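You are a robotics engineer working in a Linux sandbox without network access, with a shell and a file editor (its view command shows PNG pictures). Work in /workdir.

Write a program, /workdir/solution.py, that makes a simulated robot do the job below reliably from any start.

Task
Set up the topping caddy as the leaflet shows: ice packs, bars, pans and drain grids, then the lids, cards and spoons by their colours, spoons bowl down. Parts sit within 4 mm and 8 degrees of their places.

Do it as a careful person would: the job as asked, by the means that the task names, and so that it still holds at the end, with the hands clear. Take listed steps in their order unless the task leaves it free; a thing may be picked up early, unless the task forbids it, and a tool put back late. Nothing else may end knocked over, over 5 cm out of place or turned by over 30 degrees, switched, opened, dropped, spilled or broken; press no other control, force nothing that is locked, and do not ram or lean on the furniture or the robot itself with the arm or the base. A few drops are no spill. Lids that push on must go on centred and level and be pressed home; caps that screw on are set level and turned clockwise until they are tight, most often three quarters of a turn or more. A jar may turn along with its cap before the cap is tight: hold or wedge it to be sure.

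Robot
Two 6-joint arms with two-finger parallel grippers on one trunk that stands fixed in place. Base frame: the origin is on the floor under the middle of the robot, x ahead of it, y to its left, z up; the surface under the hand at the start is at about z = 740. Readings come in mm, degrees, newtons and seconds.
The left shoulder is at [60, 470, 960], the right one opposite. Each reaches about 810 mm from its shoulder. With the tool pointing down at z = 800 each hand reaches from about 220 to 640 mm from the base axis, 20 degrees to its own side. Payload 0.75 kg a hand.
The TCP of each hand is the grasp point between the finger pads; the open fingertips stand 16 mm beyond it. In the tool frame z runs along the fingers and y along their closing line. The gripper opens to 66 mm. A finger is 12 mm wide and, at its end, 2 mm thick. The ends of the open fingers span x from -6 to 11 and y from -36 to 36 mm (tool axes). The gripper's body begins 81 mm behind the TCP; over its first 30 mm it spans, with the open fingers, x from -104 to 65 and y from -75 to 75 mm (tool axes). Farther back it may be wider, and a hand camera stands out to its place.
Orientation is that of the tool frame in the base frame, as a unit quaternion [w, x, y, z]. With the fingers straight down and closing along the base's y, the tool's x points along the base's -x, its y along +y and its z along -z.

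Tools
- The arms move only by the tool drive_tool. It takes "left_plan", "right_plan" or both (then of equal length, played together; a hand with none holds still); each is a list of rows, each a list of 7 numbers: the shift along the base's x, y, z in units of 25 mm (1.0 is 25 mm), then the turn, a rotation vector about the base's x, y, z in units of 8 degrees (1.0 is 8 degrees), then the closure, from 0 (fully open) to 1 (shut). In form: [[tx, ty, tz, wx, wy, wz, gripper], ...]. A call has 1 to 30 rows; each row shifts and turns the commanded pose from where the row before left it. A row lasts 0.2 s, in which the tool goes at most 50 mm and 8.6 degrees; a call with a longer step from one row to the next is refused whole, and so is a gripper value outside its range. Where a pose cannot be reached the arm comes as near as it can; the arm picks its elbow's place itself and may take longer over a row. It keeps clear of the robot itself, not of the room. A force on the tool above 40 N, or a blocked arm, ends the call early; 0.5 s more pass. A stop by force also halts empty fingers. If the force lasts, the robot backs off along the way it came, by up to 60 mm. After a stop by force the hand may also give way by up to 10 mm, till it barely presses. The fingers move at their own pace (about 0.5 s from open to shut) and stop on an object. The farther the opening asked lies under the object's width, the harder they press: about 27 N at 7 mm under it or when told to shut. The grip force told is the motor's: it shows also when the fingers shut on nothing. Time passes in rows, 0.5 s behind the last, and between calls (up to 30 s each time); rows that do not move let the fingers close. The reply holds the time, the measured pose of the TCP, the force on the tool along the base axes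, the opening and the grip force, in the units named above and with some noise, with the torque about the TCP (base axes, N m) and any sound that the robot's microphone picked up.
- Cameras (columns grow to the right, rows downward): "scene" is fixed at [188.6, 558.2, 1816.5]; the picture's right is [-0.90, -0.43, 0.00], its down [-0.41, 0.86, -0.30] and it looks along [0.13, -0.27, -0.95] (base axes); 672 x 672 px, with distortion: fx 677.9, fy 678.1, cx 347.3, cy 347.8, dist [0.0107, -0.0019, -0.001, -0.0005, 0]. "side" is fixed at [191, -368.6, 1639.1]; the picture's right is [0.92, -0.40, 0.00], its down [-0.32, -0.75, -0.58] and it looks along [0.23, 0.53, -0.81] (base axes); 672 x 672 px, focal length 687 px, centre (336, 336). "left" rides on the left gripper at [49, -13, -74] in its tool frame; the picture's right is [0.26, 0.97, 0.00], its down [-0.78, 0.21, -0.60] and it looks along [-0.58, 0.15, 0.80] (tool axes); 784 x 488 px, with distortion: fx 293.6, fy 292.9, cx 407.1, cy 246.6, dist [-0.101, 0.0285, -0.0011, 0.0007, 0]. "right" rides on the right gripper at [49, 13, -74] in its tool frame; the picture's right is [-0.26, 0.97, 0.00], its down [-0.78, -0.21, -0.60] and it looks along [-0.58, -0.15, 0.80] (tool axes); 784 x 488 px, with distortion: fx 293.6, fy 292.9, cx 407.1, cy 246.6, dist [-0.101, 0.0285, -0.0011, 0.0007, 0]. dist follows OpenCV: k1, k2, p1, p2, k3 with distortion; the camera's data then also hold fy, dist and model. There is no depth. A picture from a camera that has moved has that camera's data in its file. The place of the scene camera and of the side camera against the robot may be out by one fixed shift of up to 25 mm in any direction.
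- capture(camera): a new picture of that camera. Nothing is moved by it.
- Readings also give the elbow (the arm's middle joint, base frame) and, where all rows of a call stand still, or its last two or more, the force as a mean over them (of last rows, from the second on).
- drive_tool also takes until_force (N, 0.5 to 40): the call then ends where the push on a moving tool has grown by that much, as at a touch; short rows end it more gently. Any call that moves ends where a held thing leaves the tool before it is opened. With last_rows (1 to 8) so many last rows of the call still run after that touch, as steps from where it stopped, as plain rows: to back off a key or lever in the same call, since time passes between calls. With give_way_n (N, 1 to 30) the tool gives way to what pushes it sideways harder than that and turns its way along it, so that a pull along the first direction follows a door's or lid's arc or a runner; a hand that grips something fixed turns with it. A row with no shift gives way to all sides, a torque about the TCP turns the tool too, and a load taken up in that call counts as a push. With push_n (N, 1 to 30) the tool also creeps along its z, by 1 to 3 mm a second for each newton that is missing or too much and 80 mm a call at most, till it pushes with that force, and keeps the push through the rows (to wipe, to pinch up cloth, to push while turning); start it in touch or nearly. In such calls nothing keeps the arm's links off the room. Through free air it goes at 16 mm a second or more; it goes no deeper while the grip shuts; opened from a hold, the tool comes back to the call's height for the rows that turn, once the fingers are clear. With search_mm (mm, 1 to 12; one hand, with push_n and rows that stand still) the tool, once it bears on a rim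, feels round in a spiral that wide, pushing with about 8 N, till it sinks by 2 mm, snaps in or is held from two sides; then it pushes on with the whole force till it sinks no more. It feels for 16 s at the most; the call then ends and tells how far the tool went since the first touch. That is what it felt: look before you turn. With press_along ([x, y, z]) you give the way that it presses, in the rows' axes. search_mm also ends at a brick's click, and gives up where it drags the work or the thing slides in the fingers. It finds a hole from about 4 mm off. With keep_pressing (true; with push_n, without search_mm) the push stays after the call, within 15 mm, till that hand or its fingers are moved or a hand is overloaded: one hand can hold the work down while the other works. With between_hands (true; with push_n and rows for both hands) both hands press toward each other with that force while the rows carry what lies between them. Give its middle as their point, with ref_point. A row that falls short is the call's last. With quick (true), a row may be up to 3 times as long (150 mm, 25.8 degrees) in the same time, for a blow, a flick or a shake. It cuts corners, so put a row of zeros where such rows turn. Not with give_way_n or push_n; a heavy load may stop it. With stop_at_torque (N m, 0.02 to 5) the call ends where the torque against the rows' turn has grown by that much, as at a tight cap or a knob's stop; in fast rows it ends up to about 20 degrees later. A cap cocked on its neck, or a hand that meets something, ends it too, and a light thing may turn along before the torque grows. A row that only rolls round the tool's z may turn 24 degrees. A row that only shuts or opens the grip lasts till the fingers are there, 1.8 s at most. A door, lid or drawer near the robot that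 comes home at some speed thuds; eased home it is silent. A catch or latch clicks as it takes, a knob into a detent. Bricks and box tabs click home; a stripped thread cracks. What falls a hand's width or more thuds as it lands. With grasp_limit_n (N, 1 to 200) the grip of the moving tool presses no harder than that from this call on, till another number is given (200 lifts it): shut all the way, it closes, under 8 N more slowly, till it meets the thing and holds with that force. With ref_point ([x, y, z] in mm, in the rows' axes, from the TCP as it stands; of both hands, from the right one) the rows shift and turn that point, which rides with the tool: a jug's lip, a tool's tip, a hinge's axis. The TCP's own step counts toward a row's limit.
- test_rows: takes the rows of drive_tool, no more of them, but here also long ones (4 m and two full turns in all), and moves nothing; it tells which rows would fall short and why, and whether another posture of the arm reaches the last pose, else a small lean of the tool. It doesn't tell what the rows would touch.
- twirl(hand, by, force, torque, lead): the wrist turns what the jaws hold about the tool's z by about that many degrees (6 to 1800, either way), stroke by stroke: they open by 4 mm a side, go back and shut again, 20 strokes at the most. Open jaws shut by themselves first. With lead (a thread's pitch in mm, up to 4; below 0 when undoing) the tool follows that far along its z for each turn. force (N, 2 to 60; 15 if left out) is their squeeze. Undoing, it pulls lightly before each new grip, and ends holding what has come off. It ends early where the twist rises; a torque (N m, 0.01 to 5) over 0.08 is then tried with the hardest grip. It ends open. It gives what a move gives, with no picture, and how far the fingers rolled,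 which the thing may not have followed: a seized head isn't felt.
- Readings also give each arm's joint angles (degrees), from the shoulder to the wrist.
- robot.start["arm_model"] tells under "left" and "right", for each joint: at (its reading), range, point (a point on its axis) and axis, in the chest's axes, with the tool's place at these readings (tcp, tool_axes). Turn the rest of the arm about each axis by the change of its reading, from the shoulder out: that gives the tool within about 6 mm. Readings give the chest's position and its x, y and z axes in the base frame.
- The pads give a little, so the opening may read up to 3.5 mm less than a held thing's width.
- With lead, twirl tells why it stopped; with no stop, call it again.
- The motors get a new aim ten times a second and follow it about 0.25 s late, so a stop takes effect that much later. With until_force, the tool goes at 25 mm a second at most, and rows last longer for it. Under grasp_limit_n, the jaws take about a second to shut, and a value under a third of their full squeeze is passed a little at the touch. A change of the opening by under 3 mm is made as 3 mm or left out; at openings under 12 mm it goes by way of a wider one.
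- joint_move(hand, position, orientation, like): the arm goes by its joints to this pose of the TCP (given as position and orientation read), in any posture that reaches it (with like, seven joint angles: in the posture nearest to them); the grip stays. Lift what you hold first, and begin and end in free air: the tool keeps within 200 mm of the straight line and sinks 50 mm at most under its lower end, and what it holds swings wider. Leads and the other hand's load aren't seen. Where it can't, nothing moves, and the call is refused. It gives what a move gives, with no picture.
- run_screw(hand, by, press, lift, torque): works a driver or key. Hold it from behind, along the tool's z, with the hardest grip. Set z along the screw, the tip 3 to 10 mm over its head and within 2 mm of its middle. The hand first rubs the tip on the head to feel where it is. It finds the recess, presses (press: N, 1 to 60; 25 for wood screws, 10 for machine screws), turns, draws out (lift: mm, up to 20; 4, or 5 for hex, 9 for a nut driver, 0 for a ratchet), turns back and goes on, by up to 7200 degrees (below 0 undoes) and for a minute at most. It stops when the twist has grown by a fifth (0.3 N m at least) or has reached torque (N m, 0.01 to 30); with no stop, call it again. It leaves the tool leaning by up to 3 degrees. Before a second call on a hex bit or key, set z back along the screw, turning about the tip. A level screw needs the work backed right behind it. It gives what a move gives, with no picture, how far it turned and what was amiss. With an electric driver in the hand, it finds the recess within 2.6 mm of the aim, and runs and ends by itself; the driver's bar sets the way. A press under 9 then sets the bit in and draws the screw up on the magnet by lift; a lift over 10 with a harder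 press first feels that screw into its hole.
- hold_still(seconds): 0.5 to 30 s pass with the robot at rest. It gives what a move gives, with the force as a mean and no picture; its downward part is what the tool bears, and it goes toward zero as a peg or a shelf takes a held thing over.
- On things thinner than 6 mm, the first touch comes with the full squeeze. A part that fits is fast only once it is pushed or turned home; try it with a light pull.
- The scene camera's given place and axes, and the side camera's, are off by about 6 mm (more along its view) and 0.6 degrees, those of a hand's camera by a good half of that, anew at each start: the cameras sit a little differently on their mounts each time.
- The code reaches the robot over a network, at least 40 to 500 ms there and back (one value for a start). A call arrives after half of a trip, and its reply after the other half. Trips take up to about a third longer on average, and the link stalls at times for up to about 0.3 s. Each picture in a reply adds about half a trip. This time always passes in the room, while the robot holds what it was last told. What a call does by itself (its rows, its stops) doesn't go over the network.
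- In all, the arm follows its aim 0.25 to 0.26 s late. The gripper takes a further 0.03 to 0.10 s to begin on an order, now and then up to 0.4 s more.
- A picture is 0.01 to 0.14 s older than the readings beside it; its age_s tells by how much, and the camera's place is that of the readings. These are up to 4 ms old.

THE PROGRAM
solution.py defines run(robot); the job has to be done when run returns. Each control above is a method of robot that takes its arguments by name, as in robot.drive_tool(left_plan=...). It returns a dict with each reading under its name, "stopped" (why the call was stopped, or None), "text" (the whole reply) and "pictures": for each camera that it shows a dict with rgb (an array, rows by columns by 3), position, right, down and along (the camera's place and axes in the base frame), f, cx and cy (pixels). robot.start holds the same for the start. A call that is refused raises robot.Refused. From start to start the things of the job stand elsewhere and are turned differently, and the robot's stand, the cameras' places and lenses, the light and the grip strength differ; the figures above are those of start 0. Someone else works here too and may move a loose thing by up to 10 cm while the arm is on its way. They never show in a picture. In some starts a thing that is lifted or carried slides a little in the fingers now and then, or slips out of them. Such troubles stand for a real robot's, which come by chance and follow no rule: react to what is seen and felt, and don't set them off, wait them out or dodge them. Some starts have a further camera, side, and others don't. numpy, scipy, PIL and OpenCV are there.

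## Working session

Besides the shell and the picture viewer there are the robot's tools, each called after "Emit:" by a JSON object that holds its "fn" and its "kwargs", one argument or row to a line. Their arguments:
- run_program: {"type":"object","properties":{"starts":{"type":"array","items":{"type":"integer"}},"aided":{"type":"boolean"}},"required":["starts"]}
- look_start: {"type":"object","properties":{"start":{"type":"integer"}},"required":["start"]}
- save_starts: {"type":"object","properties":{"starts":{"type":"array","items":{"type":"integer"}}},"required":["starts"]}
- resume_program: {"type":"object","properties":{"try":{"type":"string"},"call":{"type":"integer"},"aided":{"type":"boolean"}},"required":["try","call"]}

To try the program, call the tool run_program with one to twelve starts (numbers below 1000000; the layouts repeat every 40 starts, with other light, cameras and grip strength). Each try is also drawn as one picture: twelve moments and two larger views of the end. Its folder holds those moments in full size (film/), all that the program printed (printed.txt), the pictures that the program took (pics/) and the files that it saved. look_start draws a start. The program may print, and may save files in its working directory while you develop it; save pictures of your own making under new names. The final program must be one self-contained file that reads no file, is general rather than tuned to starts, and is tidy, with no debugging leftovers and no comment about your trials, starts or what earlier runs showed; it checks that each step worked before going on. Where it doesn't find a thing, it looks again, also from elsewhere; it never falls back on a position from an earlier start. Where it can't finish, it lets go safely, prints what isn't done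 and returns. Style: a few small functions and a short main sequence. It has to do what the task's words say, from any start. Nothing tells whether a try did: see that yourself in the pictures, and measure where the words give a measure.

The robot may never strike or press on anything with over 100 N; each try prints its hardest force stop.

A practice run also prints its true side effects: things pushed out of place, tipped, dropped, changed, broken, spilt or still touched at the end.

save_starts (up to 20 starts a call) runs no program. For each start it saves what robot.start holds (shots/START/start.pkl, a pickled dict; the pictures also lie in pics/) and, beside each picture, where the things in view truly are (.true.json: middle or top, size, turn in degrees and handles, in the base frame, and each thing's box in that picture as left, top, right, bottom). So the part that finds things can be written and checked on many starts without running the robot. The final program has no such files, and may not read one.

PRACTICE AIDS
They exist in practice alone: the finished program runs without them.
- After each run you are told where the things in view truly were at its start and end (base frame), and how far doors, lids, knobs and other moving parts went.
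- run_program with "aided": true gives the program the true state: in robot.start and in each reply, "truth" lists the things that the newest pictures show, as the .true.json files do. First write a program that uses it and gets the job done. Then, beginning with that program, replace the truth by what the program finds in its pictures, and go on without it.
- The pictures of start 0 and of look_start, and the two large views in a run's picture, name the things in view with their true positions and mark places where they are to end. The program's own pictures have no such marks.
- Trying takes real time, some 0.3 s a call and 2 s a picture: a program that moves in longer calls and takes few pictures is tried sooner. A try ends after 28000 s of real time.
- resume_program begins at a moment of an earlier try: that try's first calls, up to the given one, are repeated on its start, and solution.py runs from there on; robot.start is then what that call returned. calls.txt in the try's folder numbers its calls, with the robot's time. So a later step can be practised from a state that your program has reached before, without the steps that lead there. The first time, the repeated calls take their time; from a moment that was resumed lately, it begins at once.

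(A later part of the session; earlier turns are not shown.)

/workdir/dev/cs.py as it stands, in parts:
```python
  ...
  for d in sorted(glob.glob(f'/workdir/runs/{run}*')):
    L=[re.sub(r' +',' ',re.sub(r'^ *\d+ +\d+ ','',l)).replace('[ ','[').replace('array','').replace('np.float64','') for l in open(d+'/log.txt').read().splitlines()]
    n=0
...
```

Emit:
{"fn": "run_program", "kwargs": {
  "starts": [204,209,219,226,227,213,217,221,234,236],
  "aided": true
}}

```text
start 204: the program ran to its end; ended at 336 s after 141 calls; force stops 0; side effects: none; picture: runs/030_start204/film.png
truly, at the start (base frame, mm): topping caddy middle [516.0, 181.0, 775.0], turned 5.0 degrees; ice pack middle [623.0, -39.0, 754.0], turned -95.0 degrees; pan bar middle [467.0, -213.0, 756.0], turned -92.0 degrees; ice pack middle [620.0, -117.0, 754.0], turned -89.0 degrees; pan bar middle [455.0, -285.0, 746.0], turned -94.0 degrees; topping pan middle [458.0, 559.0, 769.0], turned -90.0 degrees; drain grid middle [468.0, -31.0, 758.0], turned -92.0 degrees; yellow pan lid middle [599.0, 465.0, 758.0], turned -90.0 degrees; cheese card middle [689.0, 377.0, 764.0], turned -90.0 degrees; yellow topping spoon middle [634.0, -215.0, 753.0], turned 88.0 degrees; topping pan middle [458.0, 465.0, 769.0], turned -90.0 degrees; drain grid middle [466.0, -97.0, 758.0], turned -92.0 degrees; green pan lid middle [599.0, 371.0, 758.0], turned -90.0 degrees; chives card middle [689.0, 553.0, 764.0], turned -90.0 degrees; green topping spoon middle [633.0, -253.0, 753.0], turned 88.0 degrees; topping pan middle [458.0, 371.0, 769.0], turned -90.0 degrees
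truly, at the end (base frame, mm): topping caddy middle [516.0, 181.0, 775.0], turned 5.0 degrees; ice pack middle [623.0, -39.0, 754.0], turned -95.0 degrees; pan bar middle [467.0, -213.0, 756.0], turned -92.0 degrees; ice pack middle [620.0, -117.0, 754.0], turned -89.0 degrees; pan bar middle [455.0, -285.0, 746.0], turned -94.0 degrees; topping pan middle [469.0, 560.0, 769.0], turned -91.0 degrees; drain grid middle [468.0, -31.0, 758.0], turned -92.0 degrees; yellow pan lid middle [608.0, 464.0, 758.0], turned -91.0 degrees; cheese card middle [448.0, 86.0, 772.0], turned 5.0 degrees; yellow topping spoon middle [634.0, -215.0, 753.0], turned 88.0 degrees; topping pan middle [468.0, 467.0, 769.0], turned -91.0 degrees; drain grid middle [466.0, -97.0, 758.0], turned -92.0 degrees; green pan lid middle [606.0, 370.0, 758.0], turned -91.0 degrees; chives card middle [522.0, 92.0, 772.0], turned -175.0 degrees; green topping spoon middle [633.0, -253.0, 753.0], turned 88.0 degrees; topping pan middle [467.0, 374.0, 769.0], turned -92.0 degrees
the caddy is set up
calls 141 real 260 s, in robot 157 s, cpu 42 s rss 214

start 209: the program ran to its end; ended at 457 s after 181 calls; force stops 0; side effects: none; picture: runs/030_start209/film.png
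truly, at the start (base frame, mm): topping caddy middle [479.0, 102.0, 775.0], turned 15.0 degrees; ice pack middle [570.0, -92.0, 754.0], turned -92.0 degrees; pan bar middle [423.0, -274.0, 756.0], turned -89.0 degrees; ice pack middle [571.0, -170.0, 754.0], turned -86.0 degrees; pan bar middle [392.0, -345.0, 755.0], turned 119.0 degrees; topping pan middle [404.0, 512.0, 769.0], turned -91.0 degrees; drain grid middle [415.0, -92.0, 758.0], turned -89.0 degrees; yellow pan lid middle [543.0, 414.0, 758.0], turned -91.0 degrees; cheese card middle [631.0, 324.0, 764.0], turned -91.0 degrees; yellow topping spoon middle [590.0, -267.0, 753.0], turned 91.0 degrees; topping pan middle [402.0, 418.0, 769.0], turned -91.0 degrees; drain grid middle [416.0, -158.0, 758.0], turned -89.0 degrees; green pan lid middle [541.0, 320.0, 758.0], turned -91.0 degrees; chives card middle [635.0, 500.0, 764.0], turned -91.0 degrees; green topping spoon middle [591.0, -305.0, 753.0], turned 91.0 degrees; topping pan middle [400.0, 324.0, 769.0], turned -91.0 degrees
truly, at the end (base frame, mm): topping caddy middle [449.0, 133.0, 775.0], turned 15.0 degrees; ice pack middle [570.0, -92.0, 754.0], turned -92.0 degrees; pan bar middle [423.0, -274.0, 756.0], turned -89.0 degrees; ice pack middle [571.0, -170.0, 754.0], turned -86.0 degrees; pan bar middle [392.0, -345.0, 755.0], turned 119.0 degrees; topping pan middle [404.0, 511.0, 769.0], turned -91.0 degrees; drain grid middle [415.0, -92.0, 758.0], turned -89.0 degrees; yellow pan lid middle [543.0, 414.0, 758.0], turned -91.0 degrees; cheese card middle [399.0, 27.0, 772.0], turned 15.0 degrees; yellow topping spoon middle [590.0, -267.0, 753.0], turned 91.0 degrees; topping pan middle [402.0, 418.0, 769.0], turned -91.0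 degrees; drain grid middle [416.0, -158.0, 758.0], turned -89.0 degrees; green pan lid middle [541.0, 320.0, 758.0], turned -91.0 degrees; chives card middle [473.0, 47.0, 772.0], turned -165.0 degrees; green topping spoon middle [591.0, -305.0, 753.0], turned 91.0 degrees; topping pan middle [400.0, 324.0, 769.0], turned -91.0 degrees
the caddy is set up
calls 181 real 306 s, in robot 199 s, cpu 50 s rss 223

start 219: the program ran to its end; ended at 407 s after 158 calls; force stops 0; side effects: none; picture: runs/030_start219/film.png
truly, at the start (base frame, mm): topping caddy middle [551.0, 167.0, 775.0], turned 99.0 degrees; ice pack middle [617.0, -45.0, 754.0], turned -93.0 degrees; pan bar middle [467.0, -225.0, 756.0], turned -90.0 degrees; ice pack middle [617.0, -123.0, 754.0], turned -87.0 degrees; pan bar middle [415.0, -305.0, 746.0], turned -87.0 degrees; topping pan middle [458.0, 559.0, 769.0], turned -90.0 degrees; drain grid middle [462.0, -43.0, 758.0], turned -90.0 degrees; yellow pan lid middle [599.0, 465.0, 758.0], turned -90.0 degrees; cheese card middle [689.0, 377.0, 764.0], turned -90.0 degrees; yellow topping spoon middle [634.0, -221.0, 753.0], turned 90.0 degrees; topping pan middle [458.0, 465.0, 769.0], turned -90.0 degrees; drain grid middle [462.0, -109.0, 758.0], turned -90.0 degrees; green pan lid middle [599.0, 371.0, 758.0], turned -90.0 degrees; chives card middle [689.0, 553.0, 764.0], turned -90.0 degrees; green topping spoon middle [634.0, -259.0, 753.0], turned 90.0 degrees; topping pan middle [458.0, 371.0, 769.0], turned -90.0 degrees
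truly, at the end (base frame, mm): topping caddy middle [514.0, 184.0, 775.0], turned 100.0 degrees; ice pack middle [617.0, -45.0, 754.0], turned -93.0 degrees; pan bar middle [467.0, -225.0, 756.0], turned -90.0 degrees; ice pack middle [617.0, -123.0, 754.0], turned -87.0 degrees; pan bar middle [415.0, -305.0, 746.0], turned -87.0 degrees; topping pan middle [468.0, 560.0, 769.0], turned -91.0 degrees; drain grid middle [462.0, -43.0, 758.0], turned -90.0 degrees; yellow pan lid middle [607.0, 464.0, 758.0], turned -91.0 degrees; cheese card middle [615.0, 126.0, 772.0], turned -80.0 degrees; yellow topping spoon middle [634.0, -221.0, 753.0], turned 90.0 degrees; topping pan middle [466.0, 466.0, 769.0], turned -91.0 degrees; drain grid middle [462.0, -109.0, 758.0], turned -90.0 degrees; green pan lid middle [606.0, 370.0, 758.0], turned -91.0 degrees; chives card middle [602.0, 200.0, 772.0], turned 100.0 degrees; green topping spoon middle [634.0, -259.0, 753.0], turned 90.0 degrees; topping pan middle [464.0, 372.0, 769.0], turned -91.0 degrees
the caddy is set up
calls 158 real 290 s, in robot 184 s, cpu 46 s rss 214

start 226: the program ran to its end; ended at 338 s after 142 calls; force stops 0; side effects: none; picture: runs/030_start226/film.png
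truly, at the start (base frame, mm): topping caddy middle [466.0, 206.0, 775.0], turned -97.0 degrees; ice pack middle [516.0, 4.0, 754.0], turned -94.0 degrees; pan bar middle [361.0, -173.0, 756.0], turned -91.0 degrees; ice pack middle [514.0, -74.0, 754.0], turned -88.0 degrees; pan bar middle [360.0, -209.0, 756.0], turned -91.0 degrees; topping pan middle [358.0, 609.0, 769.0], turned -90.0 degrees; drain grid middle [361.0, 9.0, 758.0], turned -91.0 degrees; yellow pan lid middle [499.0, 515.0, 758.0], turned -90.0 degrees; cheese card middle [589.0, 427.0, 764.0], turned -90.0 degrees; yellow topping spoon middle [529.0, -173.0, 753.0], turned 89.0 degrees; topping pan middle [358.0, 515.0, 769.0], turned -90.0 degrees; drain grid middle [359.0, -57.0, 758.0], turned -91.0 degrees; green pan lid middle [499.0, 421.0, 758.0], turned -90.0 degrees; chives card middle [589.0, 603.0, 764.0], turned -90.0 degrees; green topping spoon middle [528.0, -211.0, 753.0], turned 89.0 degrees; topping pan middle [358.0, 421.0, 769.0], turned -90.0 degrees
truly, at the end (base frame, mm): topping caddy middle [466.0, 206.0, 775.0], turned -97.0 degrees; ice pack middle [516.0, 4.0, 754.0], turned -94.0 degrees; pan bar middle [361.0, -173.0, 756.0], turned -91.0 degrees; ice pack middle [514.0, -74.0, 754.0], turned -88.0 degrees; pan bar middle [360.0, -209.0, 756.0], turned -91.0 degrees; topping pan middle [358.0, 609.0, 769.0], turned -90.0 degrees; drain grid middle [361.0, 9.0, 758.0], turned -91.0 degrees; yellow pan lid middle [499.0, 515.0, 758.0], turned -90.0 degrees; cheese card middle [387.0, 292.0, 772.0], turned -97.0 degrees; yellow topping spoon middle [529.0, -173.0, 753.0], turned 89.0 degrees; topping pan middle [358.0, 515.0, 769.0], turned -90.0 degrees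; drain grid middle [359.0, -57.0, 758.0], turned -91.0 degrees; green pan lid middle [499.0, 421.0, 758.0], turned -90.0 degrees; chives card middle [377.0, 216.0, 772.0], turned 83.0 degrees; green topping spoon middle [528.0, -211.0, 753.0], turned 89.0 degrees; topping pan middle [358.0, 421.0, 769.0], turned -90.0 degrees
the caddy is set up
calls 142 real 266 s, in robot 161 s, cpu 43 s rss 216

start 227: the program ran to its end; ended at 383 s after 156 calls; force stops 0; side effects: none; picture: runs/030_start227/film.png
truly, at the start (base frame, mm): topping caddy middle [464.0, 93.0, 775.0], turned 11.0 degrees; ice pack middle [575.0, -110.0, 754.0], turned -92.0 degrees; pan bar middle [427.0, -293.0, 756.0], turned -89.0 degrees; ice pack middle [622.0, -192.0, 754.0], turned 92.0 degrees; pan bar middle [381.0, -343.0, 758.0], turned -108.0 degrees; topping pan middle [408.0, 509.0, 769.0], turned -90.0 degrees; drain grid middle [420.0, -111.0, 758.0], turned -89.0 degrees; yellow pan lid middle [549.0, 415.0, 758.0], turned -90.0 degrees; cheese card middle [639.0, 327.0, 764.0], turned -90.0 degrees; yellow topping spoon middle [595.0, -286.0, 753.0], turned 91.0 degrees; topping pan middle [408.0, 415.0, 769.0], turned -90.0 degrees; drain grid middle [421.0, -177.0, 758.0], turned -89.0 degrees; green pan lid middle [549.0, 321.0, 758.0], turned -90.0 degrees; chives card middle [639.0, 503.0, 764.0], turned -90.0 degrees; green topping spoon middle [595.0, -324.0, 753.0], turned 91.0 degrees; topping pan middle [408.0, 321.0, 769.0], turned -90.0 degrees
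truly, at the end (base frame, mm): topping caddy middle [436.0, 124.0, 775.0], turned 10.0 degrees; ice pack middle [575.0, -110.0, 754.0], turned -92.0 degrees; pan bar middle [427.0, -293.0, 756.0], turned -89.0 degrees; ice pack middle [622.0, -192.0, 754.0], turned 92.0 degrees; pan bar middle [381.0, -343.0, 758.0], turned -108.0 degrees; topping pan middle [409.0, 509.0, 769.0], turned -90.0 degrees; drain grid middle [420.0, -111.0, 758.0], turned -89.0 degrees; yellow pan lid middle [550.0, 415.0, 758.0], turned -90.0 degrees; cheese card middle [377.0, 23.0, 772.0], turned 10.0 degrees; yellow topping spoon middle [595.0, -286.0, 753.0], turned 91.0 degrees; topping pan middle [409.0, 415.0, 769.0], turned -90.0 degrees; drain grid middle [421.0, -177.0, 758.0], turned -89.0 degrees; green pan lid middle [550.0, 321.0, 758.0], turned -90.0 degrees; chives card middle [452.0, 36.0, 772.0], turned -170.0 degrees; green topping spoon middle [595.0, -324.0, 753.0], turned 91.0 degrees; topping pan middle [409.0, 321.0, 769.0], turned -90.0 degrees
the caddy is set up
calls 156 real 277 s, in robot 172 s, cpu 48 s rss 215

start 213: the program ran to its end; ended at 331 s after 140 calls; force stops 0; side effects: none; picture: runs/030_start213/film.png
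truly, at the start (base frame, mm): topping caddy middle [517.0, 116.0, 775.0], turned -81.0 degrees; ice pack middle [564.0, -100.0, 754.0], turned -92.0 degrees; pan bar middle [415.0, -281.0, 756.0], turned -89.0 degrees; ice pack middle [564.0, -178.0, 754.0], turned -86.0 degrees; pan bar middle [443.0, -326.0, 757.0], turned 110.0 degrees; topping pan middle [405.0, 510.0, 769.0], turned -89.0 degrees; drain grid middle [409.0, -99.0, 758.0], turned -89.0 degrees; yellow pan lid middle [548.0, 418.0, 758.0], turned -89.0 degrees; cheese card middle [639.0, 332.0, 764.0], turned -89.0 degrees; yellow topping spoon middle [583.0, -275.0, 753.0], turned 91.0 degrees; topping pan middle [407.0, 416.0, 769.0], turned -89.0 degrees; drain grid middle [409.0, -165.0, 758.0], turned -89.0 degrees; green pan lid middle [549.0, 324.0, 758.0], turned -89.0 degrees; chives card middle [636.0, 508.0, 764.0], turned -89.0 degrees; green topping spoon middle [583.0, -313.0, 753.0], turned 91.0 degrees; topping pan middle [408.0, 322.0, 769.0], turned -89.0 degrees
truly, at the end (base frame, mm): topping caddy middle [517.0, 116.0, 775.0], turned -81.0 degrees; ice pack middle [564.0, -100.0, 754.0], turned -92.0 degrees; pan bar middle [415.0, -281.0, 756.0], turned -89.0 degrees; ice pack middle [564.0, -178.0, 754.0], turned -86.0 degrees; pan bar middle [443.0, -326.0, 757.0], turned 110.0 degrees; topping pan middle [406.0, 509.0, 769.0], turned -89.0 degrees; drain grid middle [409.0, -99.0, 758.0], turned -89.0 degrees; yellow pan lid middle [549.0, 418.0, 758.0], turned -89.0 degrees; cheese card middle [417.0, 176.0, 772.0], turned -80.0 degrees; yellow topping spoon middle [583.0, -275.0, 753.0], turned 91.0 degrees; topping pan middle [408.0, 415.0, 769.0], turned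 -89.0 degrees; drain grid middle [409.0, -165.0, 758.0], turned -89.0 degrees; green pan lid middle [551.0, 324.0, 758.0], turned -89.0 degrees; chives card middle [428.0, 102.0, 772.0], turned 99.0 degrees; green topping spoon middle [583.0, -313.0, 753.0], turned 91.0 degrees; topping pan middle [410.0, 321.0, 769.0], turned -89.0 degrees
the caddy is set up
calls 140 real 255 s, in robot 154 s, cpu 43 s rss 212

start 217: the program ran to its end; ended at 448 s after 176 calls; force stops 0; side effects: none; picture: runs/030_start217/film.png
truly, at the start (base frame, mm): topping caddy middle [498.0, 71.0, 775.0], turned -84.0 degrees; ice pack middle [564.0, -124.0, 754.0], turned -90.0 degrees; pan bar middle [423.0, -311.0, 756.0], turned -87.0 degrees; ice pack middle [568.0, -201.0, 754.0], turned -84.0 degrees; pan bar middle [371.0, -382.0, 756.0], turned 52.0 degrees; topping pan middle [408.0, 459.0, 769.0], turned -90.0 degrees; drain grid middle [409.0, -129.0, 758.0], turned -87.0 degrees; yellow pan lid middle [549.0, 365.0, 758.0], turned -90.0 degrees; cheese card middle [639.0, 277.0, 764.0], turned -90.0 degrees; yellow topping spoon middle [590.0, -298.0, 753.0], turned 93.0 degrees; topping pan middle [408.0, 365.0, 769.0], turned -90.0 degrees; drain grid middle [412.0, -195.0, 758.0], turned -87.0 degrees; green pan lid middle [549.0, 271.0, 758.0], turned -90.0 degrees; chives card middle [639.0, 453.0, 764.0], turned -90.0 degrees; green topping spoon middle [592.0, -336.0, 753.0], turned 93.0 degrees; topping pan middle [408.0, 271.0, 769.0], turned -90.0 degrees
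truly, at the end (base frame, mm): topping caddy middle [498.0, 71.0, 775.0], turned -84.0 degrees; ice pack middle [564.0, -124.0, 754.0], turned -90.0 degrees; pan bar middle [423.0, -311.0, 756.0], turned -87.0 degrees; ice pack middle [568.0, -201.0, 754.0], turned -84.0 degrees; pan bar middle [371.0, -382.0, 756.0], turned 52.0 degrees; topping pan middle [410.0, 459.0, 769.0], turned -90.0 degrees; drain grid middle [409.0, -129.0, 758.0], turned -87.0 degrees; yellow pan lid middle [551.0, 365.0, 758.0], turned -90.0 degrees; cheese card middle [402.0, 136.0, 772.0], turned -84.0 degrees; yellow topping spoon middle [590.0, -298.0, 753.0], turned 93.0 degrees; topping pan middle [410.0, 365.0, 769.0], turned -90.0 degrees; drain grid middle [412.0, -195.0, 758.0], turned -87.0 degrees; green pan lid middle [551.0, 271.0, 758.0], turned -90.0 degrees; chives card middle [410.0, 62.0, 772.0], turned -84.0 degrees; green topping spoon middle [592.0, -336.0, 753.0], turned 93.0 degrees; topping pan middle [410.0, 271.0, 769.0], turned -90.0 degrees
the caddy is set up
calls 176 real 315 s, in robot 206 s, cpu 45 s rss 217

start 221: the program ran to its end; ended at 358 s after 140 calls; force stops 0; side effects: none; picture: runs/030_start221/film.png
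truly, at the start (base frame, mm): topping caddy middle [479.0, 95.0, 775.0], turned -175.0 degrees; ice pack middle [580.0, -114.0, 754.0], turned -98.0 degrees; pan bar middle [415.0, -281.0, 756.0], turned -95.0 degrees; ice pack middle [573.0, -192.0, 754.0], turned -92.0 degrees; pan bar middle [413.0, -347.0, 746.0], turned -94.0 degrees; topping pan middle [408.0, 509.0, 769.0], turned -90.0 degrees; drain grid middle [426.0, -99.0, 758.0], turned -95.0 degrees; yellow pan lid middle [549.0, 415.0, 758.0], turned -90.0 degrees; cheese card middle [639.0, 327.0, 764.0], turned -90.0 degrees; yellow topping spoon middle [582.0, -291.0, 753.0], turned 85.0 degrees; topping pan middle [408.0, 415.0, 769.0], turned -90.0 degrees; drain grid middle [420.0, -165.0, 758.0], turned -95.0 degrees; green pan lid middle [549.0, 321.0, 758.0], turned -90.0 degrees; chives card middle [639.0, 503.0, 764.0], turned -90.0 degrees; green topping spoon middle [579.0, -329.0, 753.0], turned 85.0 degrees; topping pan middle [408.0, 321.0, 769.0], turned -90.0 degrees
truly, at the end (base frame, mm): topping caddy middle [479.0, 95.0, 775.0], turned -175.0 degrees; ice pack middle [580.0, -114.0, 754.0], turned -98.0 degrees; pan bar middle [415.0, -281.0, 756.0], turned -95.0 degrees; ice pack middle [573.0, -192.0, 754.0], turned -92.0 degrees; pan bar middle [413.0, -347.0, 746.0], turned -94.0 degrees; topping pan middle [410.0, 509.0, 769.0], turned -90.0 degrees; drain grid middle [426.0, -99.0, 758.0], turned -95.0 degrees; yellow pan lid middle [551.0, 415.0, 758.0], turned -90.0 degrees; cheese card middle [546.0, 191.0, 772.0], turned 5.0 degrees; yellow topping spoon middle [582.0, -291.0, 753.0], turned 85.0 degrees; topping pan middle [410.0, 415.0, 769.0], turned -90.0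 degrees; drain grid middle [420.0, -165.0, 758.0], turned -95.0 degrees; green pan lid middle [551.0, 321.0, 758.0], turned -90.0 degrees; chives card middle [470.0, 184.0, 772.0], turned -175.0 degrees; green topping spoon middle [579.0, -329.0, 753.0], turned 85.0 degrees; topping pan middle [410.0, 321.0, 769.0], turned -90.0 degrees
the caddy is set up
calls 140 real 272 s, in robot 166 s, cpu 43 s rss 216

start 234: the program ran to its end; ended at 333 s after 142 calls; force stops 0; side effects: none; picture: runs/030_start234/film.png
truly, at the start (base frame, mm): topping caddy middle [463.0, 159.0, 775.0], turned -97.0 degrees; ice pack middle [567.0, -40.0, 754.0], turned -93.0 degrees; pan bar middle [417.0, -220.0, 756.0], turned -90.0 degrees; ice pack middle [567.0, -118.0, 754.0], turned -87.0 degrees; pan bar middle [391.0, -268.0, 758.0], turned 73.0 degrees; topping pan middle [408.0, 559.0, 769.0], turned -90.0 degrees; drain grid middle [412.0, -38.0, 758.0], turned -90.0 degrees; yellow pan lid middle [549.0, 465.0, 758.0], turned -90.0 degrees; cheese card middle [639.0, 377.0, 764.0], turned -90.0 degrees; yellow topping spoon middle [584.0, -217.0, 753.0], turned 90.0 degrees; topping pan middle [408.0, 465.0, 769.0], turned -90.0 degrees; drain grid middle [412.0, -104.0, 758.0], turned -90.0 degrees; green pan lid middle [549.0, 371.0, 758.0], turned -90.0 degrees; chives card middle [639.0, 553.0, 764.0], turned -90.0 degrees; green topping spoon middle [584.0, -255.0, 753.0], turned 90.0 degrees; topping pan middle [408.0, 371.0, 769.0], turned -90.0 degrees
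truly, at the end (base frame, mm): topping caddy middle [463.0, 159.0, 775.0], turned -97.0 degrees; ice pack middle [567.0, -40.0, 754.0], turned -93.0 degrees; pan bar middle [417.0, -220.0, 756.0], turned -90.0 degrees; ice pack middle [567.0, -118.0, 754.0], turned -87.0 degrees; pan bar middle [391.0, -268.0, 758.0], turned 73.0 degrees; topping pan middle [408.0, 558.0, 769.0], turned -90.0 degrees; drain grid middle [412.0, -38.0, 758.0], turned -90.0 degrees; yellow pan lid middle [550.0, 465.0, 758.0], turned -90.0 degrees; cheese card middle [383.0, 245.0, 772.0], turned -96.0 degrees; yellow topping spoon middle [584.0, -217.0, 753.0], turned 90.0 degrees; topping pan middle [409.0, 464.0, 769.0], turned -90.0 degrees; drain grid middle [412.0, -104.0, 758.0], turned -90.0 degrees; green pan lid middle [550.0, 371.0, 758.0], turned -90.0 degrees; chives card middle [374.0, 171.0, 772.0], turned 83.0 degrees; green topping spoon middle [584.0, -255.0, 753.0], turned 90.0 degrees; topping pan middle [409.0, 370.0, 769.0], turned -90.0 degrees
the caddy is set up
calls 142 real 271 s, in robot 164 s, cpu 42 s rss 217

start 236: the program ran to its end; ended at 338 s after 146 calls; force stops 0; side effects: none; picture: runs/030_start236/film.png
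truly, at the start (base frame, mm): topping caddy middle [508.0, 221.0, 775.0], turned -91.0 degrees; ice pack middle [559.0, 0.0, 754.0], turned -88.0 degrees; pan bar middle [424.0, -192.0, 756.0], turned -85.0 degrees; ice pack middle [565.0, -78.0, 754.0], turned -82.0 degrees; pan bar middle [427.0, -228.0, 756.0], turned -85.0 degrees; topping pan middle [408.0, 609.0, 769.0], turned -90.0 degrees; drain grid middle [404.0, -11.0, 758.0], turned -85.0 degrees; yellow pan lid middle [549.0, 515.0, 758.0], turned -90.0 degrees; cheese card middle [639.0, 427.0, 764.0], turned -90.0 degrees; yellow topping spoon middle [591.0, -174.0, 753.0], turned 95.0 degrees; topping pan middle [408.0, 515.0, 769.0], turned -90.0 degrees; drain grid middle [409.0, -77.0, 758.0], turned -85.0 degrees; green pan lid middle [549.0, 421.0, 758.0], turned -90.0 degrees; chives card middle [639.0, 603.0, 764.0], turned -90.0 degrees; green topping spoon middle [594.0, -212.0, 753.0], turned 95.0 degrees; topping pan middle [408.0, 421.0, 769.0], turned -90.0 degrees
truly, at the end (base frame, mm): topping caddy middle [508.0, 221.0, 775.0], turned -91.0 degrees; ice pack middle [559.0, 0.0, 754.0], turned -88.0 degrees; pan bar middle [424.0, -192.0, 756.0], turned -85.0 degrees; ice pack middle [565.0, -78.0, 754.0], turned -82.0 degrees; pan bar middle [427.0, -228.0, 756.0], turned -85.0 degrees; topping pan middle [411.0, 609.0, 769.0], turned -90.0 degrees; drain grid middle [404.0, -11.0, 758.0], turned -85.0 degrees; yellow pan lid middle [552.0, 515.0, 758.0], turned -90.0 degrees; cheese card middle [420.0, 297.0, 772.0], turned -91.0 degrees; yellow topping spoon middle [591.0, -174.0, 753.0], turned 95.0 degrees; topping pan middle [411.0, 515.0, 769.0], turned -90.0 degrees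; drain grid middle [409.0, -77.0, 758.0], turned -85.0 degrees; green pan lid middle [552.0, 421.0, 758.0], turned -90.0 degrees; chives card middle [419.0, 221.0, 772.0], turned -91.0 degrees; green topping spoon middle [594.0, -212.0, 753.0], turned 95.0 degrees; topping pan middle [411.0, 421.0, 769.0], turned -90.0 degrees
the caddy is set up
calls 146 real 260 s, in robot 162 s, cpu 44 s rss 219
```

```bash
cd /workdir/dev; python cs.py card 030 | cut -c1-220; grep -h PRINT ../runs/030*/log.txt | grep -v "set up" | cut -c1-100; grep -h "DONE" ../runs/030*/log.txt | sed 's/array//; s/np.float64//g' | cut -c16-170 | awk 'NR<=60' | sed 's/  */ /g' | head -64
```

```text
tart217 c70 yellow 0 NO 11.0 l yaw  96 (0.4 0.3 0) (-1.4 3.5 1) (-2.4 -0.0 6) Fz20 ([2.2, -0.7, 42. ]), 0.0, 9
tart217 c78 yellow 1 NO 11.0 l yaw  96 (-0.6 -0.1 1) (-1.9 2.7 1) (-0.6 0.3 6) Fz14 ([2.3, 0.3, 43. ]), 0.0, 8
first 29 30 later 2 3
 184  213 c77  PRINT the yellow card does not sit right
 185  204 c71  PRINT the yellow card did not go in
 199  225 c79  PRINT the yellow card did not go in
 226  281 c104  PRINT the fingers met something at the green card
 273  365 c140  PRINT the fingers met something at the red card
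DONE yellow card [ 0.2 0.1 0.2 -1.4 0.3 -0.2] true (([-0. , 0.4, 0. ]), 'yaw', 0.0, 'tilt', 0)
 DONE green card [-0.9 0.6 0.2 0.1 -0.6 0.9] true (([-1.8, -0.1, 0. ]), 'yaw', 0.0, 'tilt', 0)
 DONE red card [-0.6 -0.3 0.6 -0.2 0.7 -0.4] true (([-77.8, -0.1, 0. ]), 'yaw', 0.0, 'tilt', 0)
 DONE yellow card [ 0.6 -0.5 -0.1 -1.2 0.6 -0.4] true (([-0. , 0.4, 0. ]), 'yaw', 0.0, 'tilt', 0)
 DONE green card [-0.2 0.2 0.9 -1.3 -0.3 0. ] true (([-1.8, -0.1, 0. ]), 'yaw', 0.0, 'tilt', 0)
 DONE red card [-0.4 -0.5 0.2 0.1 0.4 -0.1] true (([-77.8, -0.1, 0. ]), 'yaw', 0.0, 'tilt', 0)
 DONE yellow card [-0.6 -0.3 0.9 0.7 0. 0.4] true (([-0.8, 0. , 0. ]), 'yaw', 0.0, 'tilt', 0)
 DONE green card [-0.6 0.1 -0.1 -0.3 -0.2 0.5] true (([-1.6, -0.2, 0. ]), 'yaw', 0.0, 'tilt', 0)
 DONE red card [-1.1 0.1 0.7 -0.2 0.5 -0.8] true (([-75.1, -0.2, 0. ]), 'yaw', 0.0, 'tilt', 0)
 DONE yellow card [ 1. -0.3 -0. 0.5 0. -0. ] true (([ 0.3, -0.3, 0. ]), 'yaw', 0.0, 'tilt', 0)
 DONE green card [-0.6 0.3 0. 0.2 -0.5 0.6] true (([ 0.9, -0.2, 0. ]), 'yaw', 0.0, 'tilt', 0)
 DONE red card [-1.2 0.1 0.7 0.2 0.4 -0.7] true (([-75.1, -0.2, 0. ]), 'yaw', 0.0, 'tilt', 0)
DONE yellow card [ 0.5 -0.1 1.1 -0.1 -0.3 0.2] true (([ 2.1, -0.4, 0. ]), 'yaw', 1.0, 'tilt', 0)
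 DONE green card [-1.2 -0.4 0.9 -0.7 0.1 0.4] true (([-0.1, -1. , 0. ]), 'yaw', 0.0, 'tilt', 0)
 DONE red card [-1. -0.6 0.9 -0.9 0. -0.1] true (([-76.1, -1. , 0. ]), 'yaw', 0.0, 'tilt', 0)
 DONE yellow card [ 0.3 -1.2 1.6 0. 0. 0.2] true (([ 1.1, -0.3, 0. ]), 'yaw', 1.0, 'tilt', 0)
 DONE green card [-1.4 -1.3 1.3 -2.7 0. -0.3] true (([-0.1, -1. , 0. ]), 'yaw', 0.0, 'tilt', 0)
 DONE red card [-1.3 -1. 1.2 -1.9 -0.1 -0.8] true (([-76.1, -1. , 0. ]), 'yaw', 0.0, 'tilt', 0)
DONE yellow card [-0.2 0. 0.7 -1. -0.3 -0.3] true (([ 1.2, -0.6, 0. ]), 'yaw', 0.0, 'tilt', 0)
 DONE green card [-0.8 0.1 0.8 -0.2 0.1 0.1] true (([-0.2, 0.6, 0. ]), 'yaw', 0.0, 'tilt', 0)
 DONE red card [-0.2 -0.2 0.9 -0.8 -0.1 -0.7] true (([-76.2, 0.6, 0. ]), 'yaw', 0.0, 'tilt', 0)
 DONE yellow card [-0.1 -0.5 1.1 -0.8 -0.2 -0.3] true (([1.3, 0.4, 0. ]), 'yaw', 0.0, 'tilt', 0)
 DONE green card [-0.7 -0.1 0.6 -1.1 0.1 -0.9] true (([-0.2, 0.6, 0. ]), 'yaw', 0.0, 'tilt', 0)
 DONE red card [-0.1 0. 0.7 -1.4 -0.3 -1. ] true (([-76.2, 0.6, 0. ]), 'yaw', 0.0, 'tilt', 0)
DONE yellow card [ 0.9 -0.4 0. -1.3 -0.1 0.1] true (([ 1.3, -0.3, 0. ]), 'yaw', 0.0, 'tilt', 0)
 DONE green card [ 1.1 -0.3 -0.6 -0. -0.1 -0. ] true (([ 0.5, -0.3, 0. ]), 'yaw', 0.0, 'tilt', 0)
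 DONE red card [ 1.6 -0.2 -0.6 0.5 -0.1 -0.6] true (([-75.5, -0.3, 0. ]), 'yaw', 0.0, 'tilt', 0)
 DONE yellow card [ 1.3 0.3 0.5 -1.6 -0.8 1. ] true (([ 1.3, -0.3, 0. ]), 'yaw', 0.0, 'tilt', 0)
 DONE green card [ 0.5 0.2 0.5 -0.6 0.6 0.1] true (([ 0.5, -0.3, 0. ]), 'yaw', 0.0, 'tilt', 0)
 DONE red card [ 1.5 -0.2 0.6 -0.8 0.3 -0.1] true (([-75.5, -0.3, 0. ]), 'yaw', 0.0, 'tilt', 0)
DONE yellow card [ 1.4 -1.6 1.5 -2.4 -0.1 -0.5] true (([ 0.9, -0.7, 0. ]), 'yaw', 0.0, 'tilt', 0)
 DONE green card [ 1. -0.8 0.8 -1. 0.5 0.6] true (([ 1.2, -0.3, 0. ]), 'yaw', 0.0, 'tilt', 0)
 DONE red card [ 1.4 -0.3 0.7 0.5 0.2 0.3] true (([-74.8, -0.3, 0. ]), 'yaw', 0.0, 'tilt', 0)
 DONE yellow card [ 0. -0.7 -1.6 0.1 0.8 0.3] true (([ 0.9, -0.7, 0. ]), 'yaw', 0.0, 'tilt', 0)
 DONE green card [ 1.1 -0.3 0.6 -1.2 0.3 -0. ] true (([ 1.2, -0.3, 0. ]), 'yaw', 0.0, 'tilt', 0)
 DONE red card [ 1.5 0. 0.2 1. -0.3 -0.2] true (([-74.8, -0.3, 0. ]), 'yaw', 0.0, 'tilt', 0)
DONE yellow card [ 0.4 -0.2 0.7 -1. 0. 0.3] true (([0.3, 0.2, 0. ]), 'yaw', 0.0, 'tilt', 0)
 DONE green card [ 0.8 -0.1 0.6 0.5 -0.1 -0. ] true (([ 0.9, -0.5, 0. ]), 'yaw', 0.0, 'tilt', 0)
 DONE red card [ 0.7 -0. 0.6 0.2 -0.2 -0.2] true (([-75.1, -0.5, 0. ]), 'yaw', 0.0, 'tilt', 0)
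 DONE yellow card [ 0.5 -0.7 -1.3 -0.4 0.1 0.1] true (([0.3, 0.2, 0. ]), 'yaw', 0.0, 'tilt', 0)
 DONE green card [ 0.9 -0.2 0. -0.1 0.1 -0.1] true (([ 0.9, -0.5, 0. ]), 'yaw', 0.0, 'tilt', 0)
 DONE red card [ 1.2 -0.6 0.3 -0.8 0. -0.4] true (([-75.1, -0.5, 0. ]), 'yaw', 0.0, 'tilt', 0)
DONE yellow card [ 0.7 0.5 0.2 0.1 -0.4 0.5] true (([-1.4, 0.2, 0. ]), 'yaw', -1.0, 'tilt', 0)
 DONE green card [-0.7 0.1 0.3 -0.2 -0.2 0.4] true (([-0.5, -0.2, 0. ]), 'yaw', 0.0, 'tilt', 0)
 DONE red card [-1.1 -0.1 0.9 0.1 0.4 -0.5] true (([-75.5, -0.3, 0. ]), 'yaw', 0.0, 'tilt', 0)
 DONE yellow card [ 0.8 -1.1 -0.1 0.2 -0.4 0.4] true (([ 0.4, -0.1, 0. ]), 'yaw', 0.0, 'tilt', 0)
 DONE green card [ 1.3 -0.9 0.4 -1.2 0.6 -0.6] true (([ 0.5, -0.3, 0. ]), 'yaw', 0.0, 'tilt', 0)
 DONE red card [-1. -0.2 0.3 0.1 0.5 -0.2] true (([-75.5, -0.3, 0. ]), 'yaw', 0.0, 'tilt', 0)
DONE yellow card [-0.4 0.2 1. -0.2 -0.1 0.1] true (([ 0.4, -0.8, 0. ]), 'yaw', 1.0, 'tilt', 0)
 DONE green card [-0.9 -0.1 0.4 -0.5 -0.1 0. ] true (([-1.1, -0.7, 0. ]), 'yaw', 0.0, 'tilt', 0)
 DONE red card [ 0.1 0.3 0.7 -0.6 -0. 0.1] true (([-77.1, -0.7, 0. ]), 'yaw', 0.0, 'tilt', 0)
 DONE yellow card [-0.1 0.1 1. -0.2 -0.1 0.3] true (([ 0.4, -0.8, 0. ]), 'yaw', 1.0, 'tilt', 0)
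 DONE green card [-0.8 -0.2 0.2 -1. 0.1 0.4] true (([-1.1, -0.7, 0. ]), 'yaw', 0.0, 'tilt', 0)
 DONE red card [ 0.2 0.2 0.6 -1. -0.4 -0.2] true (([-77.1, -0.7, 0. ]), 'yaw', 0.0, 'tilt', 0)
DONE yellow card [ 0.3 0.2 0.8 0.2 -0.2 -0.4] true (([ 1.5, -0.2, 0. ]), 'yaw', 0.0, 'tilt', 0)
 DONE green card [ 0.5 -0.1 0.6 0. -0. -0.4] true (([1.6, 0.1, 0. ]), 'yaw', 0.0, 'tilt', 0)
 DONE red card [ 0.8 0.1 0.4 -0. -0.2 -0.3] true (([-74.4, 0.1, 0. ]), 'yaw', 0.0, 'tilt', 0)
 DONE yellow card [ 0.5 -0.3 1. 0.5 -0.1 -0.3] true (([ 1.5, -0.2, 0. ]), 'yaw', 0.0, 'tilt', 0)
 DONE green card [ 0.9 -0.1 0.4 -0.4 -0.2 -0.7] true (([1.6, 0.1, 0. ]), 'yaw', 0.0, 'tilt', 0)
 DONE red card [ 1.2 -0.2 0.5 -0.5 -0.1 -0.8] true (([-74.4, 0.1, 0. ]), 'yaw', 0.0, 'tilt', 0)
```

```bash
cd /workdir; cat dev/lg.sh; bash dev/lg.sh 030_start217 55 112 200
```

```text
#!/bin/bash
# lg.sh RUN_startS from to : the log between two calls
awk -v a=$2 -v b=$3 '{c=substr($3,2)+0} $3 ~ /^c[0-9]+$/ && c>=a && c<=b' /workdir/runs/$1/log.txt | sed -E 's/^ *[0-9]+ +[0-9]+ //; s/ +/ /g; s/array//g; s/np.float64//g; s/\[ /[/g; s/ \]/]/g' | cut -c1-${4:-175}
c55 fit#153 yellow card pic [53, 55] sup 0.97 n 104 [-0.5 0.5 0.5 -0.2 0.5 -0.6]
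c55 fit#154 yellow card pic [53, 55] sup 0.97 n 105 [-0.5 0.5 0.6 -0.3 0.7 -0.6]
c55 fit#155 yellow card pic [53, 55] sup 0.97 n 104 [-0.5 0.5 0.6 -0.3 0.6 -0.6]
c55 fit#156 yellow card pic [55] sup 0.98 n 46 [-0.1 0.1 0. -0. -0. 0.]
c55 close_on 
c56 L settle [638.9 286.6 802.2] d 35 miss [0.5 0.8 1.] [0.2 -0.2 0.1] q [-15 58 45 -9 70 78] gap 13.8 F [-9 2 0]
c57 L go_on 5 miss [0.4 0. -0.1] [0.2 -0.2 0.1] q [-15.4 58.9 44.2 -9.2 69.3 77.4] F [-4 1 1]
c58 L go_on 3 miss [-0.5 -0.2 -0.2] [0.2 -0. 0.] q [-15.6 59.3 44.1 -9.2 69.2 77.2] F [-8 2 1]
c59 L go_on 12 miss [-0.4 -0.3 0.5] [0.1 -0.1 0.] q [-15.7 60.7 43.5 -9.3 68.3 77.3] F [-6 2 0]
c60 L grip 0 gap 1.8 force 33.8 moved [-1. 0. 0.7 0.1 0.1 -0.2]
c61 L creep [640.1 279.4 813.4] d 30 miss [0.3 -0.6 -0.3] [0.3 -0.4 -0.1] q [-16 58 42 -9 71 76] gap 1.8 F [1 0 -2]
c62 fit#157 yellow card pic [62] sup 0.96 n 54 [-0.7 0.1 -0.2 -0. -0.6 0.1]
c62 fit#158 yellow card pic [62] sup 0.93 n 56 [-0.6 0. -0.9 -0.1 -0.7 0.2]
c62 plan 
c62 -> ('PLAN', 'seat', 'left', (0.3), ([404.8, 140.3, 755.9, 7.6, -6.8, 96.4]), 'hold', ([-0.5, 0.1, 41.5, -179.4, -0.2, 14.5]))
c62 seat 
c63 L follow [405.5 133.4 832.8] d 277 miss [-0.1 -0.5 0.4] [0.1 -0.4 -0.2] q [-45 34 84 -1 62 39] gap 1.8 F [1 0 2]
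c64 fit#159 yellow card pic [64] sup 0.84 n 56 [-0.6 -0.1 -0. 0.4 -0.3 0.1]
c64 fit#160 yellow card pic [64] sup 0.84 n 58 [0.1 -0.4 -1.4 0.4 0.6 0.1]
c64 fit#161 caddy pic [64] sup 0.88 n 272 [-0.2 -0. 0.2 -0.2 -0. 0.1]
c64 lower 
c65 L settle [408.1 136.8 823.1] d 11 miss [1.3 0.5 0.1] [0.1 -0.3 -0.3] q [-44 35 85 -1 60 40] gap 1.8 F [1 -1 2]
c66 L go_on 6 miss [0.7 -0.4 0.2] [0.1 -0.3 -0.3] q [-44.2 35. 85.6 -0.8 58.8 39.6] F [1 -1 2]
c67 L go_on 4 miss [-0.3 0.4 0.4] [0.2 -0.2 -0.3] q [-44.4 35.2 86.1 -0.8 58.2 39.4] F [0 0 1]
c68 L go_on 6 miss [-3.3 -1.8 1.] [0. -0.2 -0.2] q [-44.8 35.7 86.3 -0.9 57.4 38.8] F [-2 0 6]
c69 L go_on 6 miss [0.3 -2.4 6.1] [-0.2 -0.3 -0.3] q [-44.8 36.5 85. -1. 57.7 39.1] F [-6 6 11]
c70 L go_on 7 miss [2.5 -6.3 11.9] [-1. -1.2 -0.5] q [-44.8 36.1 85.7 -1. 56. 39.3] F [-3 1 20]
c70 -> ('LOWER', 'yellow card', False, (11.0), 'true', (([2.2, -0.7, 42.]), 'yaw', 0.0, 'tilt', 9))
c71 L creep [407.7 127.5 841.8] d 34 miss [0.6 0.1 0.4] [0.1 -0.3 0.1] q [-45 33 84 -1 61 39] gap 1.8 F [0 -1 -3]
c71 PRINT the yellow card did not go in
c71 plan 
c71 -> ('PLAN', 'seat', 'left', (0.3), ([404.7, 140.3, 756.3, 7.7, -6.6, 96.5]), 'hold', ([-0.5, -0.1, 41.6, 179. , 0.2, -14.9]))
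c71 seat 
c72 L follow [405.8 133.4 833.4] d 11 miss [0.2 -0. 1.4] [0.1 -0.3 -0.3] q [-44 33 85 -1 61 39] gap 1.8 F [0 0 2]
c73 fit#162 yellow card pic [73] sup 0.84 n 55 [-0.7 -0. -0.1 0.2 -0.7 0.1]
c73 fit#163 yellow card pic [73] sup 0.93 n 56 [0.1 -0.1 -1.6 -0.2 -0.7 0.1]
c73 fit#164 caddy pic [73] sup 0.89 n 272 [-0.1 -0. 0.1 -0.2 0. -0.]
c73 lower 
c74 L settle [407.9 136.9 823.] d 12 miss [1. 0.3 -0.2] [0.1 -0. -0.3] q [-44 35 85 -1 60 40] gap 1.8 F [1 0 2]
c75 L go_on 6 miss [0.3 -0.2 -0.] [0.1 -0. -0.3] q [-44.2 35.3 85.1 -0.8 59.5 39.6] F [0 0 2]
c76 L go_on 4 miss [0.2 -0.6 1.] [0.1 -0. -0.3] q [-44.4 35.6 85.3 -0.8 59.1 39.4] F [0 -1 2]
c77 L go_on 6 miss [-2.5 -2.2 1.] [0. -0.3 -0.3] q [-44.9 36. 85.7 -0.7 58. 38.8] F [-2 1 5]
c78 L go_on 6 miss [-0.2 -0.6 5.9] [-0. -0.4 -0.5] q [-44.8 36.5 85. -0.7 58.1 39.1] F [-8 8 14]
c78 -> ('LOWER', 'yellow card', False, (11.0), 'true', (([2.3, 0.3, 43.]), 'yaw', 0.0, 'tilt', 8))
c79 L creep [405.4 130.7 842.2] d 34 miss [-0.2 -0.5 -0.1] [-0.1 -0.2 0.1] q [-45 33 84 -1 63 39] gap 1.8 F [-1 0 -2]
c79 PRINT the yellow card did not go in
c79 plan 
c79 -> ('PLAN', 'seat', 'left', (0.3), ([404.6, 140.4, 756.3, 7.7, -6.6, 96.5]), 'hold', ([-0.4, 0. , 41.6, 179.2, 0.1, -14.4]))
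c79 seat 
c80 L follow [405.6 133.5 833.3] d 9 miss [0.4 -0.7 -0.5] [0.1 -0.2 -0.3] q [-45 34 84 -1 62 39] gap 1.8 F [1 0 2]
c81 fit#165 yellow card pic [81] sup 0.91 n 56 [-0.6 -0.2 -0. 0.4 -0.5 0.1]
c81 fit#166 yellow card pic [81] sup 0.86 n 57 [-0.2 -0.2 -1.6 0.5 1. 0.3]
c81 fit#167 caddy pic [81] sup 0.88 n 271 [0.2 -0.1 0.2 -0.1 0. 0.]
c81 lower 
c82 L settle [409.7 136.9 823.2] d 11 miss [0.7 0.7 -0.5] [0. -0.3 -0.3] q [-44 35 85 -1 60 40] gap 1.8 F [2 0 2]
c83 L go_on 6 miss [-0.2 0.2 0.2] [0. -0.3 -0.3] q [-44.1 35.1 85.4 -0.6 59. 39.6] F [0 0 2]
c84 L go_on 4 miss [0.6 0.3 -0.4] [0.1 -0.2 -0.3] q [-44.2 35.7 85.4 -0.7 58.5 39.5] F [0 0 2]
c85 L go_on 6 miss [-2. 0.9 -1.5] [0.4 -0. -0.1] q [-44.5 36.4 85.6 -0.5 58. 38.9] F [0 1 1]
c86 L go_on 6 miss [-0.9 0.7 -0.3] [0.5 -0.1 -0.1] q [-44.7 37.3 84.8 -0.4 57.9 38.6] F [-6 7 3]
c87 L go_on 7 miss [-0.7 -0.9 1.6] [0.3 -0.1 -0.1] q [-44.6 37.6 85.2 -0.5 57. 38.8] F [0 1 3]
c88 fit#168 yellow card pic [88] sup 0.86 n 44 [-0.1 -0.3 0. 0.3 1. -0.2]
c88 fit#169 yellow card pic [88] sup 0.85 n 46 [-0.2 -0.1 -2. 0.4 3.7 -0.3]
c88 -> ('LOWER', 'yellow card', np.True_, (0.9), 'true', (([3.2, -0.8, 6.]), 'yaw', 0.0, 'tilt', 9))
c88 let_go 
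c89 L release [405.9 132.9 797.4] d 0 miss [0.2 0.4 -1.5] [0.1 -0.1 -0.1] q [-45 38 86 -1 57 39] gap 13.8 F [-1 0 2]
c90 L creep [405.8 132.9 817.4] d 22 miss [1.6 -0.2 0.8] [0.1 -0.4 -0.] q [-45 35 85 0 60 39] gap 13.8 F [0 -1 -2]
c91 L follow [405.7 133. 852.4] d 34 miss [1.3 0.5 1.3] [0.2 -0.4 -0.1] q [-45 32 83 0 65 39] gap 65.9 F [1 0 -2]
c91 inspect 
c92 fit#170 caddy pic [92] sup 0.85 n 586 [0. -0. -0. -0.2 0. -0.]
c93 L follow [358.4 96.5 831.1] d 65 miss [-1.5 -0.6 -2.1] [0.4 0.1 -0.2] q [-68 47 74 40 84 -17] gap 65.9 F [-1 0 2]
c94 fit#171 caddy pic [94] sup 0.85 n 523 [0.3 1.2 -0.7 -0.1 -0.1 -0.1]
c94 fit#172 yellow card pic [92, 94] sup 0.97 n 116 [-0.2 0. 0.7 -1. -0.3 -0.3]
c94 fit#173 yellow card pic [92, 94] sup 0.97 n 117 [-0.2 0. 0.8 -1.1 -0.4 -0.3]
c94 fit#174 yellow card pic [92, 94] sup 0.96 n 113 [-0.3 1. 0.6 1.9 -0.3 -0.2]
c94 SEEN yellow card [-0.2 0. 0.7 -1. -0.3 -0.3] true (([1.2, -0.6, 0.]), 'yaw', 0.0, 'tilt', 0)
c94 DONE yellow card [-0.2 0. 0.7 -1. -0.3 -0.3] true (([1.2, -0.6, 0.]), 'yaw', 0.0, 'tilt', 0)
c94 FILL green card 0.0
c94 plan 
c94 -> ('PLAN', 'seat', 'left', (0.9), ([414.8, 63.4, 755.4, -7.6, 7. , 96.4]), 'hold', ([-2.6, -0. , 41. , 180. , 0. , 0.]))
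c94 take 
c95 L follow [594.4 419.1 823.7] d 401 miss [-1.2 0.1 -1.1] [0.1 0.2 -0.1] q [-19 37 93 58 45 1] gap 65.9 F [1 0 2]
c97 L follow [642.7 457.3 838.2] d 65 miss [-0.1 -0.3 0.5] [0.1 -0.3 0.1] q [-1 59 36 -2 87 90] gap 65.9 F [-9 1 -1]
c98 fit#175 green card pic [96, 98] sup 0.96 n 98 [-0.6 -0.7 1.4 -1.7 -0.4 0.5]
c98 fit#176 green card pic [96, 98] sup 0.96 n 98 [-0.5 -0.9 1.4 -2.6 -0.5 0.6]
c98 fit#177 green card pic [96, 98] sup 0.96 n 98 [-0.6 -0.8 1.4 -2. -0.4 0.5]
c98 fit#178 green card pic [98] sup 0.95 n 44 [0.1 0.1 -0. -0.1 -0. 0.1]
c98 close_on 
c99 L settle [641.3 459.5 806.2] d 33 miss [0.2 1.2 0.9] [0.2 -0.1 0.] q [-1 58 44 -1 78 89] gap 13.8 F [0 0 2]
c100 L go_on 6 miss [0.3 -0.2 0.2] [0.2 -0.3 -0.3] q [-1.4 58.2 44.4 -1.1 77.1 89.2] F [1 1 2]
c101 L go_on 4 miss [0.2 0.4 0.5] [0.3 -0.4 -0.3] q [-1.5 58.3 44.9 -1. 76.5 89.] F [2 1 1]
c102 L go_on 12 miss [3.7 -0.8 3.6] [0.3 -1.2 -0.3] q [-1.6 59.2 44.9 -1. 74.8 89.] F [2 -1 1]
c103 L go_on 0 miss [-1.8 -0.8 -5.7] [0.2 -0.5 -0.4] q [-1.6 59.1 46.9 -1.1 73.6 89.] F [0 0 0]
c104 L follow [641. 456.1 824.6] d 46 miss [0.3 -0.6 1.2] [0. -0.6 0.] q [-1 56 44 -1 80 89] gap 13.8 F [3 0 -2]
c104 PRINT the fingers met something at the green card
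c104 plan 
c104 -> ('PLAN', 'seat', 'left', (0.8), ([414.8, 63.4, 755.4, -7.6, 7. , 96.4]), 'hold', ([-2.6, -0. , 41. , 180. , 0. , 0.]))
c104 take 
c105 L follow [594. 438.1 833.2] d 51 miss [-0.4 -0. 0.1] [0.2 -0.1 -0.3] q [-11 31 98 40 30 19] gap 65.8 F [5 -1 -3]
c107 L follow [641.2 456.2 839.6] d 51 miss [0.1 -0.2 -1.2] [0.1 -0.3 -0.3] q [-1 56 42 -1 82 89] gap 65.8 F [-8 0 0]
c108 fit#179 green card pic [106, 108] sup 0.96 n 99 [-0.3 -0.7 -0.1 -0.8 -0.2 0.2]
c108 fit#180 green card pic [106, 108] sup 0.95 n 98 [-0.3 -1.2 -0.2 -2.8 -0.2 0.1]
c108 fit#181 green card pic [106, 108] sup 0.95 n 99 [-0.3 -0.9 -0.2 -1.5 -0.2 0.1]
c108 fit#182 green card pic [108] sup 0.86 n 43 [0. 0.1 -0. -0. -0. 0.]
c108 close_on 
c109 L settle [641.6 459. 806.4] d 32 miss [-0.2 0.3 0.8] [-0.1 -0.2 -0.1] q [-1 57 45 -1 77 89] gap 13.8 F [1 0 2]
c110 L go_on 6 miss [0.4 0. 0.] [-0. -0.2 -0.1] q [-1.4 57.6 45.6 -1.1 75.9 88.9] F [0 1 2]
c111 L go_on 5 miss [0.1 -0.5 0.4] [-0. -0.2 -0.3] q [-1.6 57.8 46. -1.1 75.3 88.8] F [2 0 2]
c112 L go_on 12 miss [0.3 -0.5 0.7] [-0. -0.2 -0.1] q [-1.6 58.8 46.2 -1.1 74. 88.7] F [1 0 0]
```

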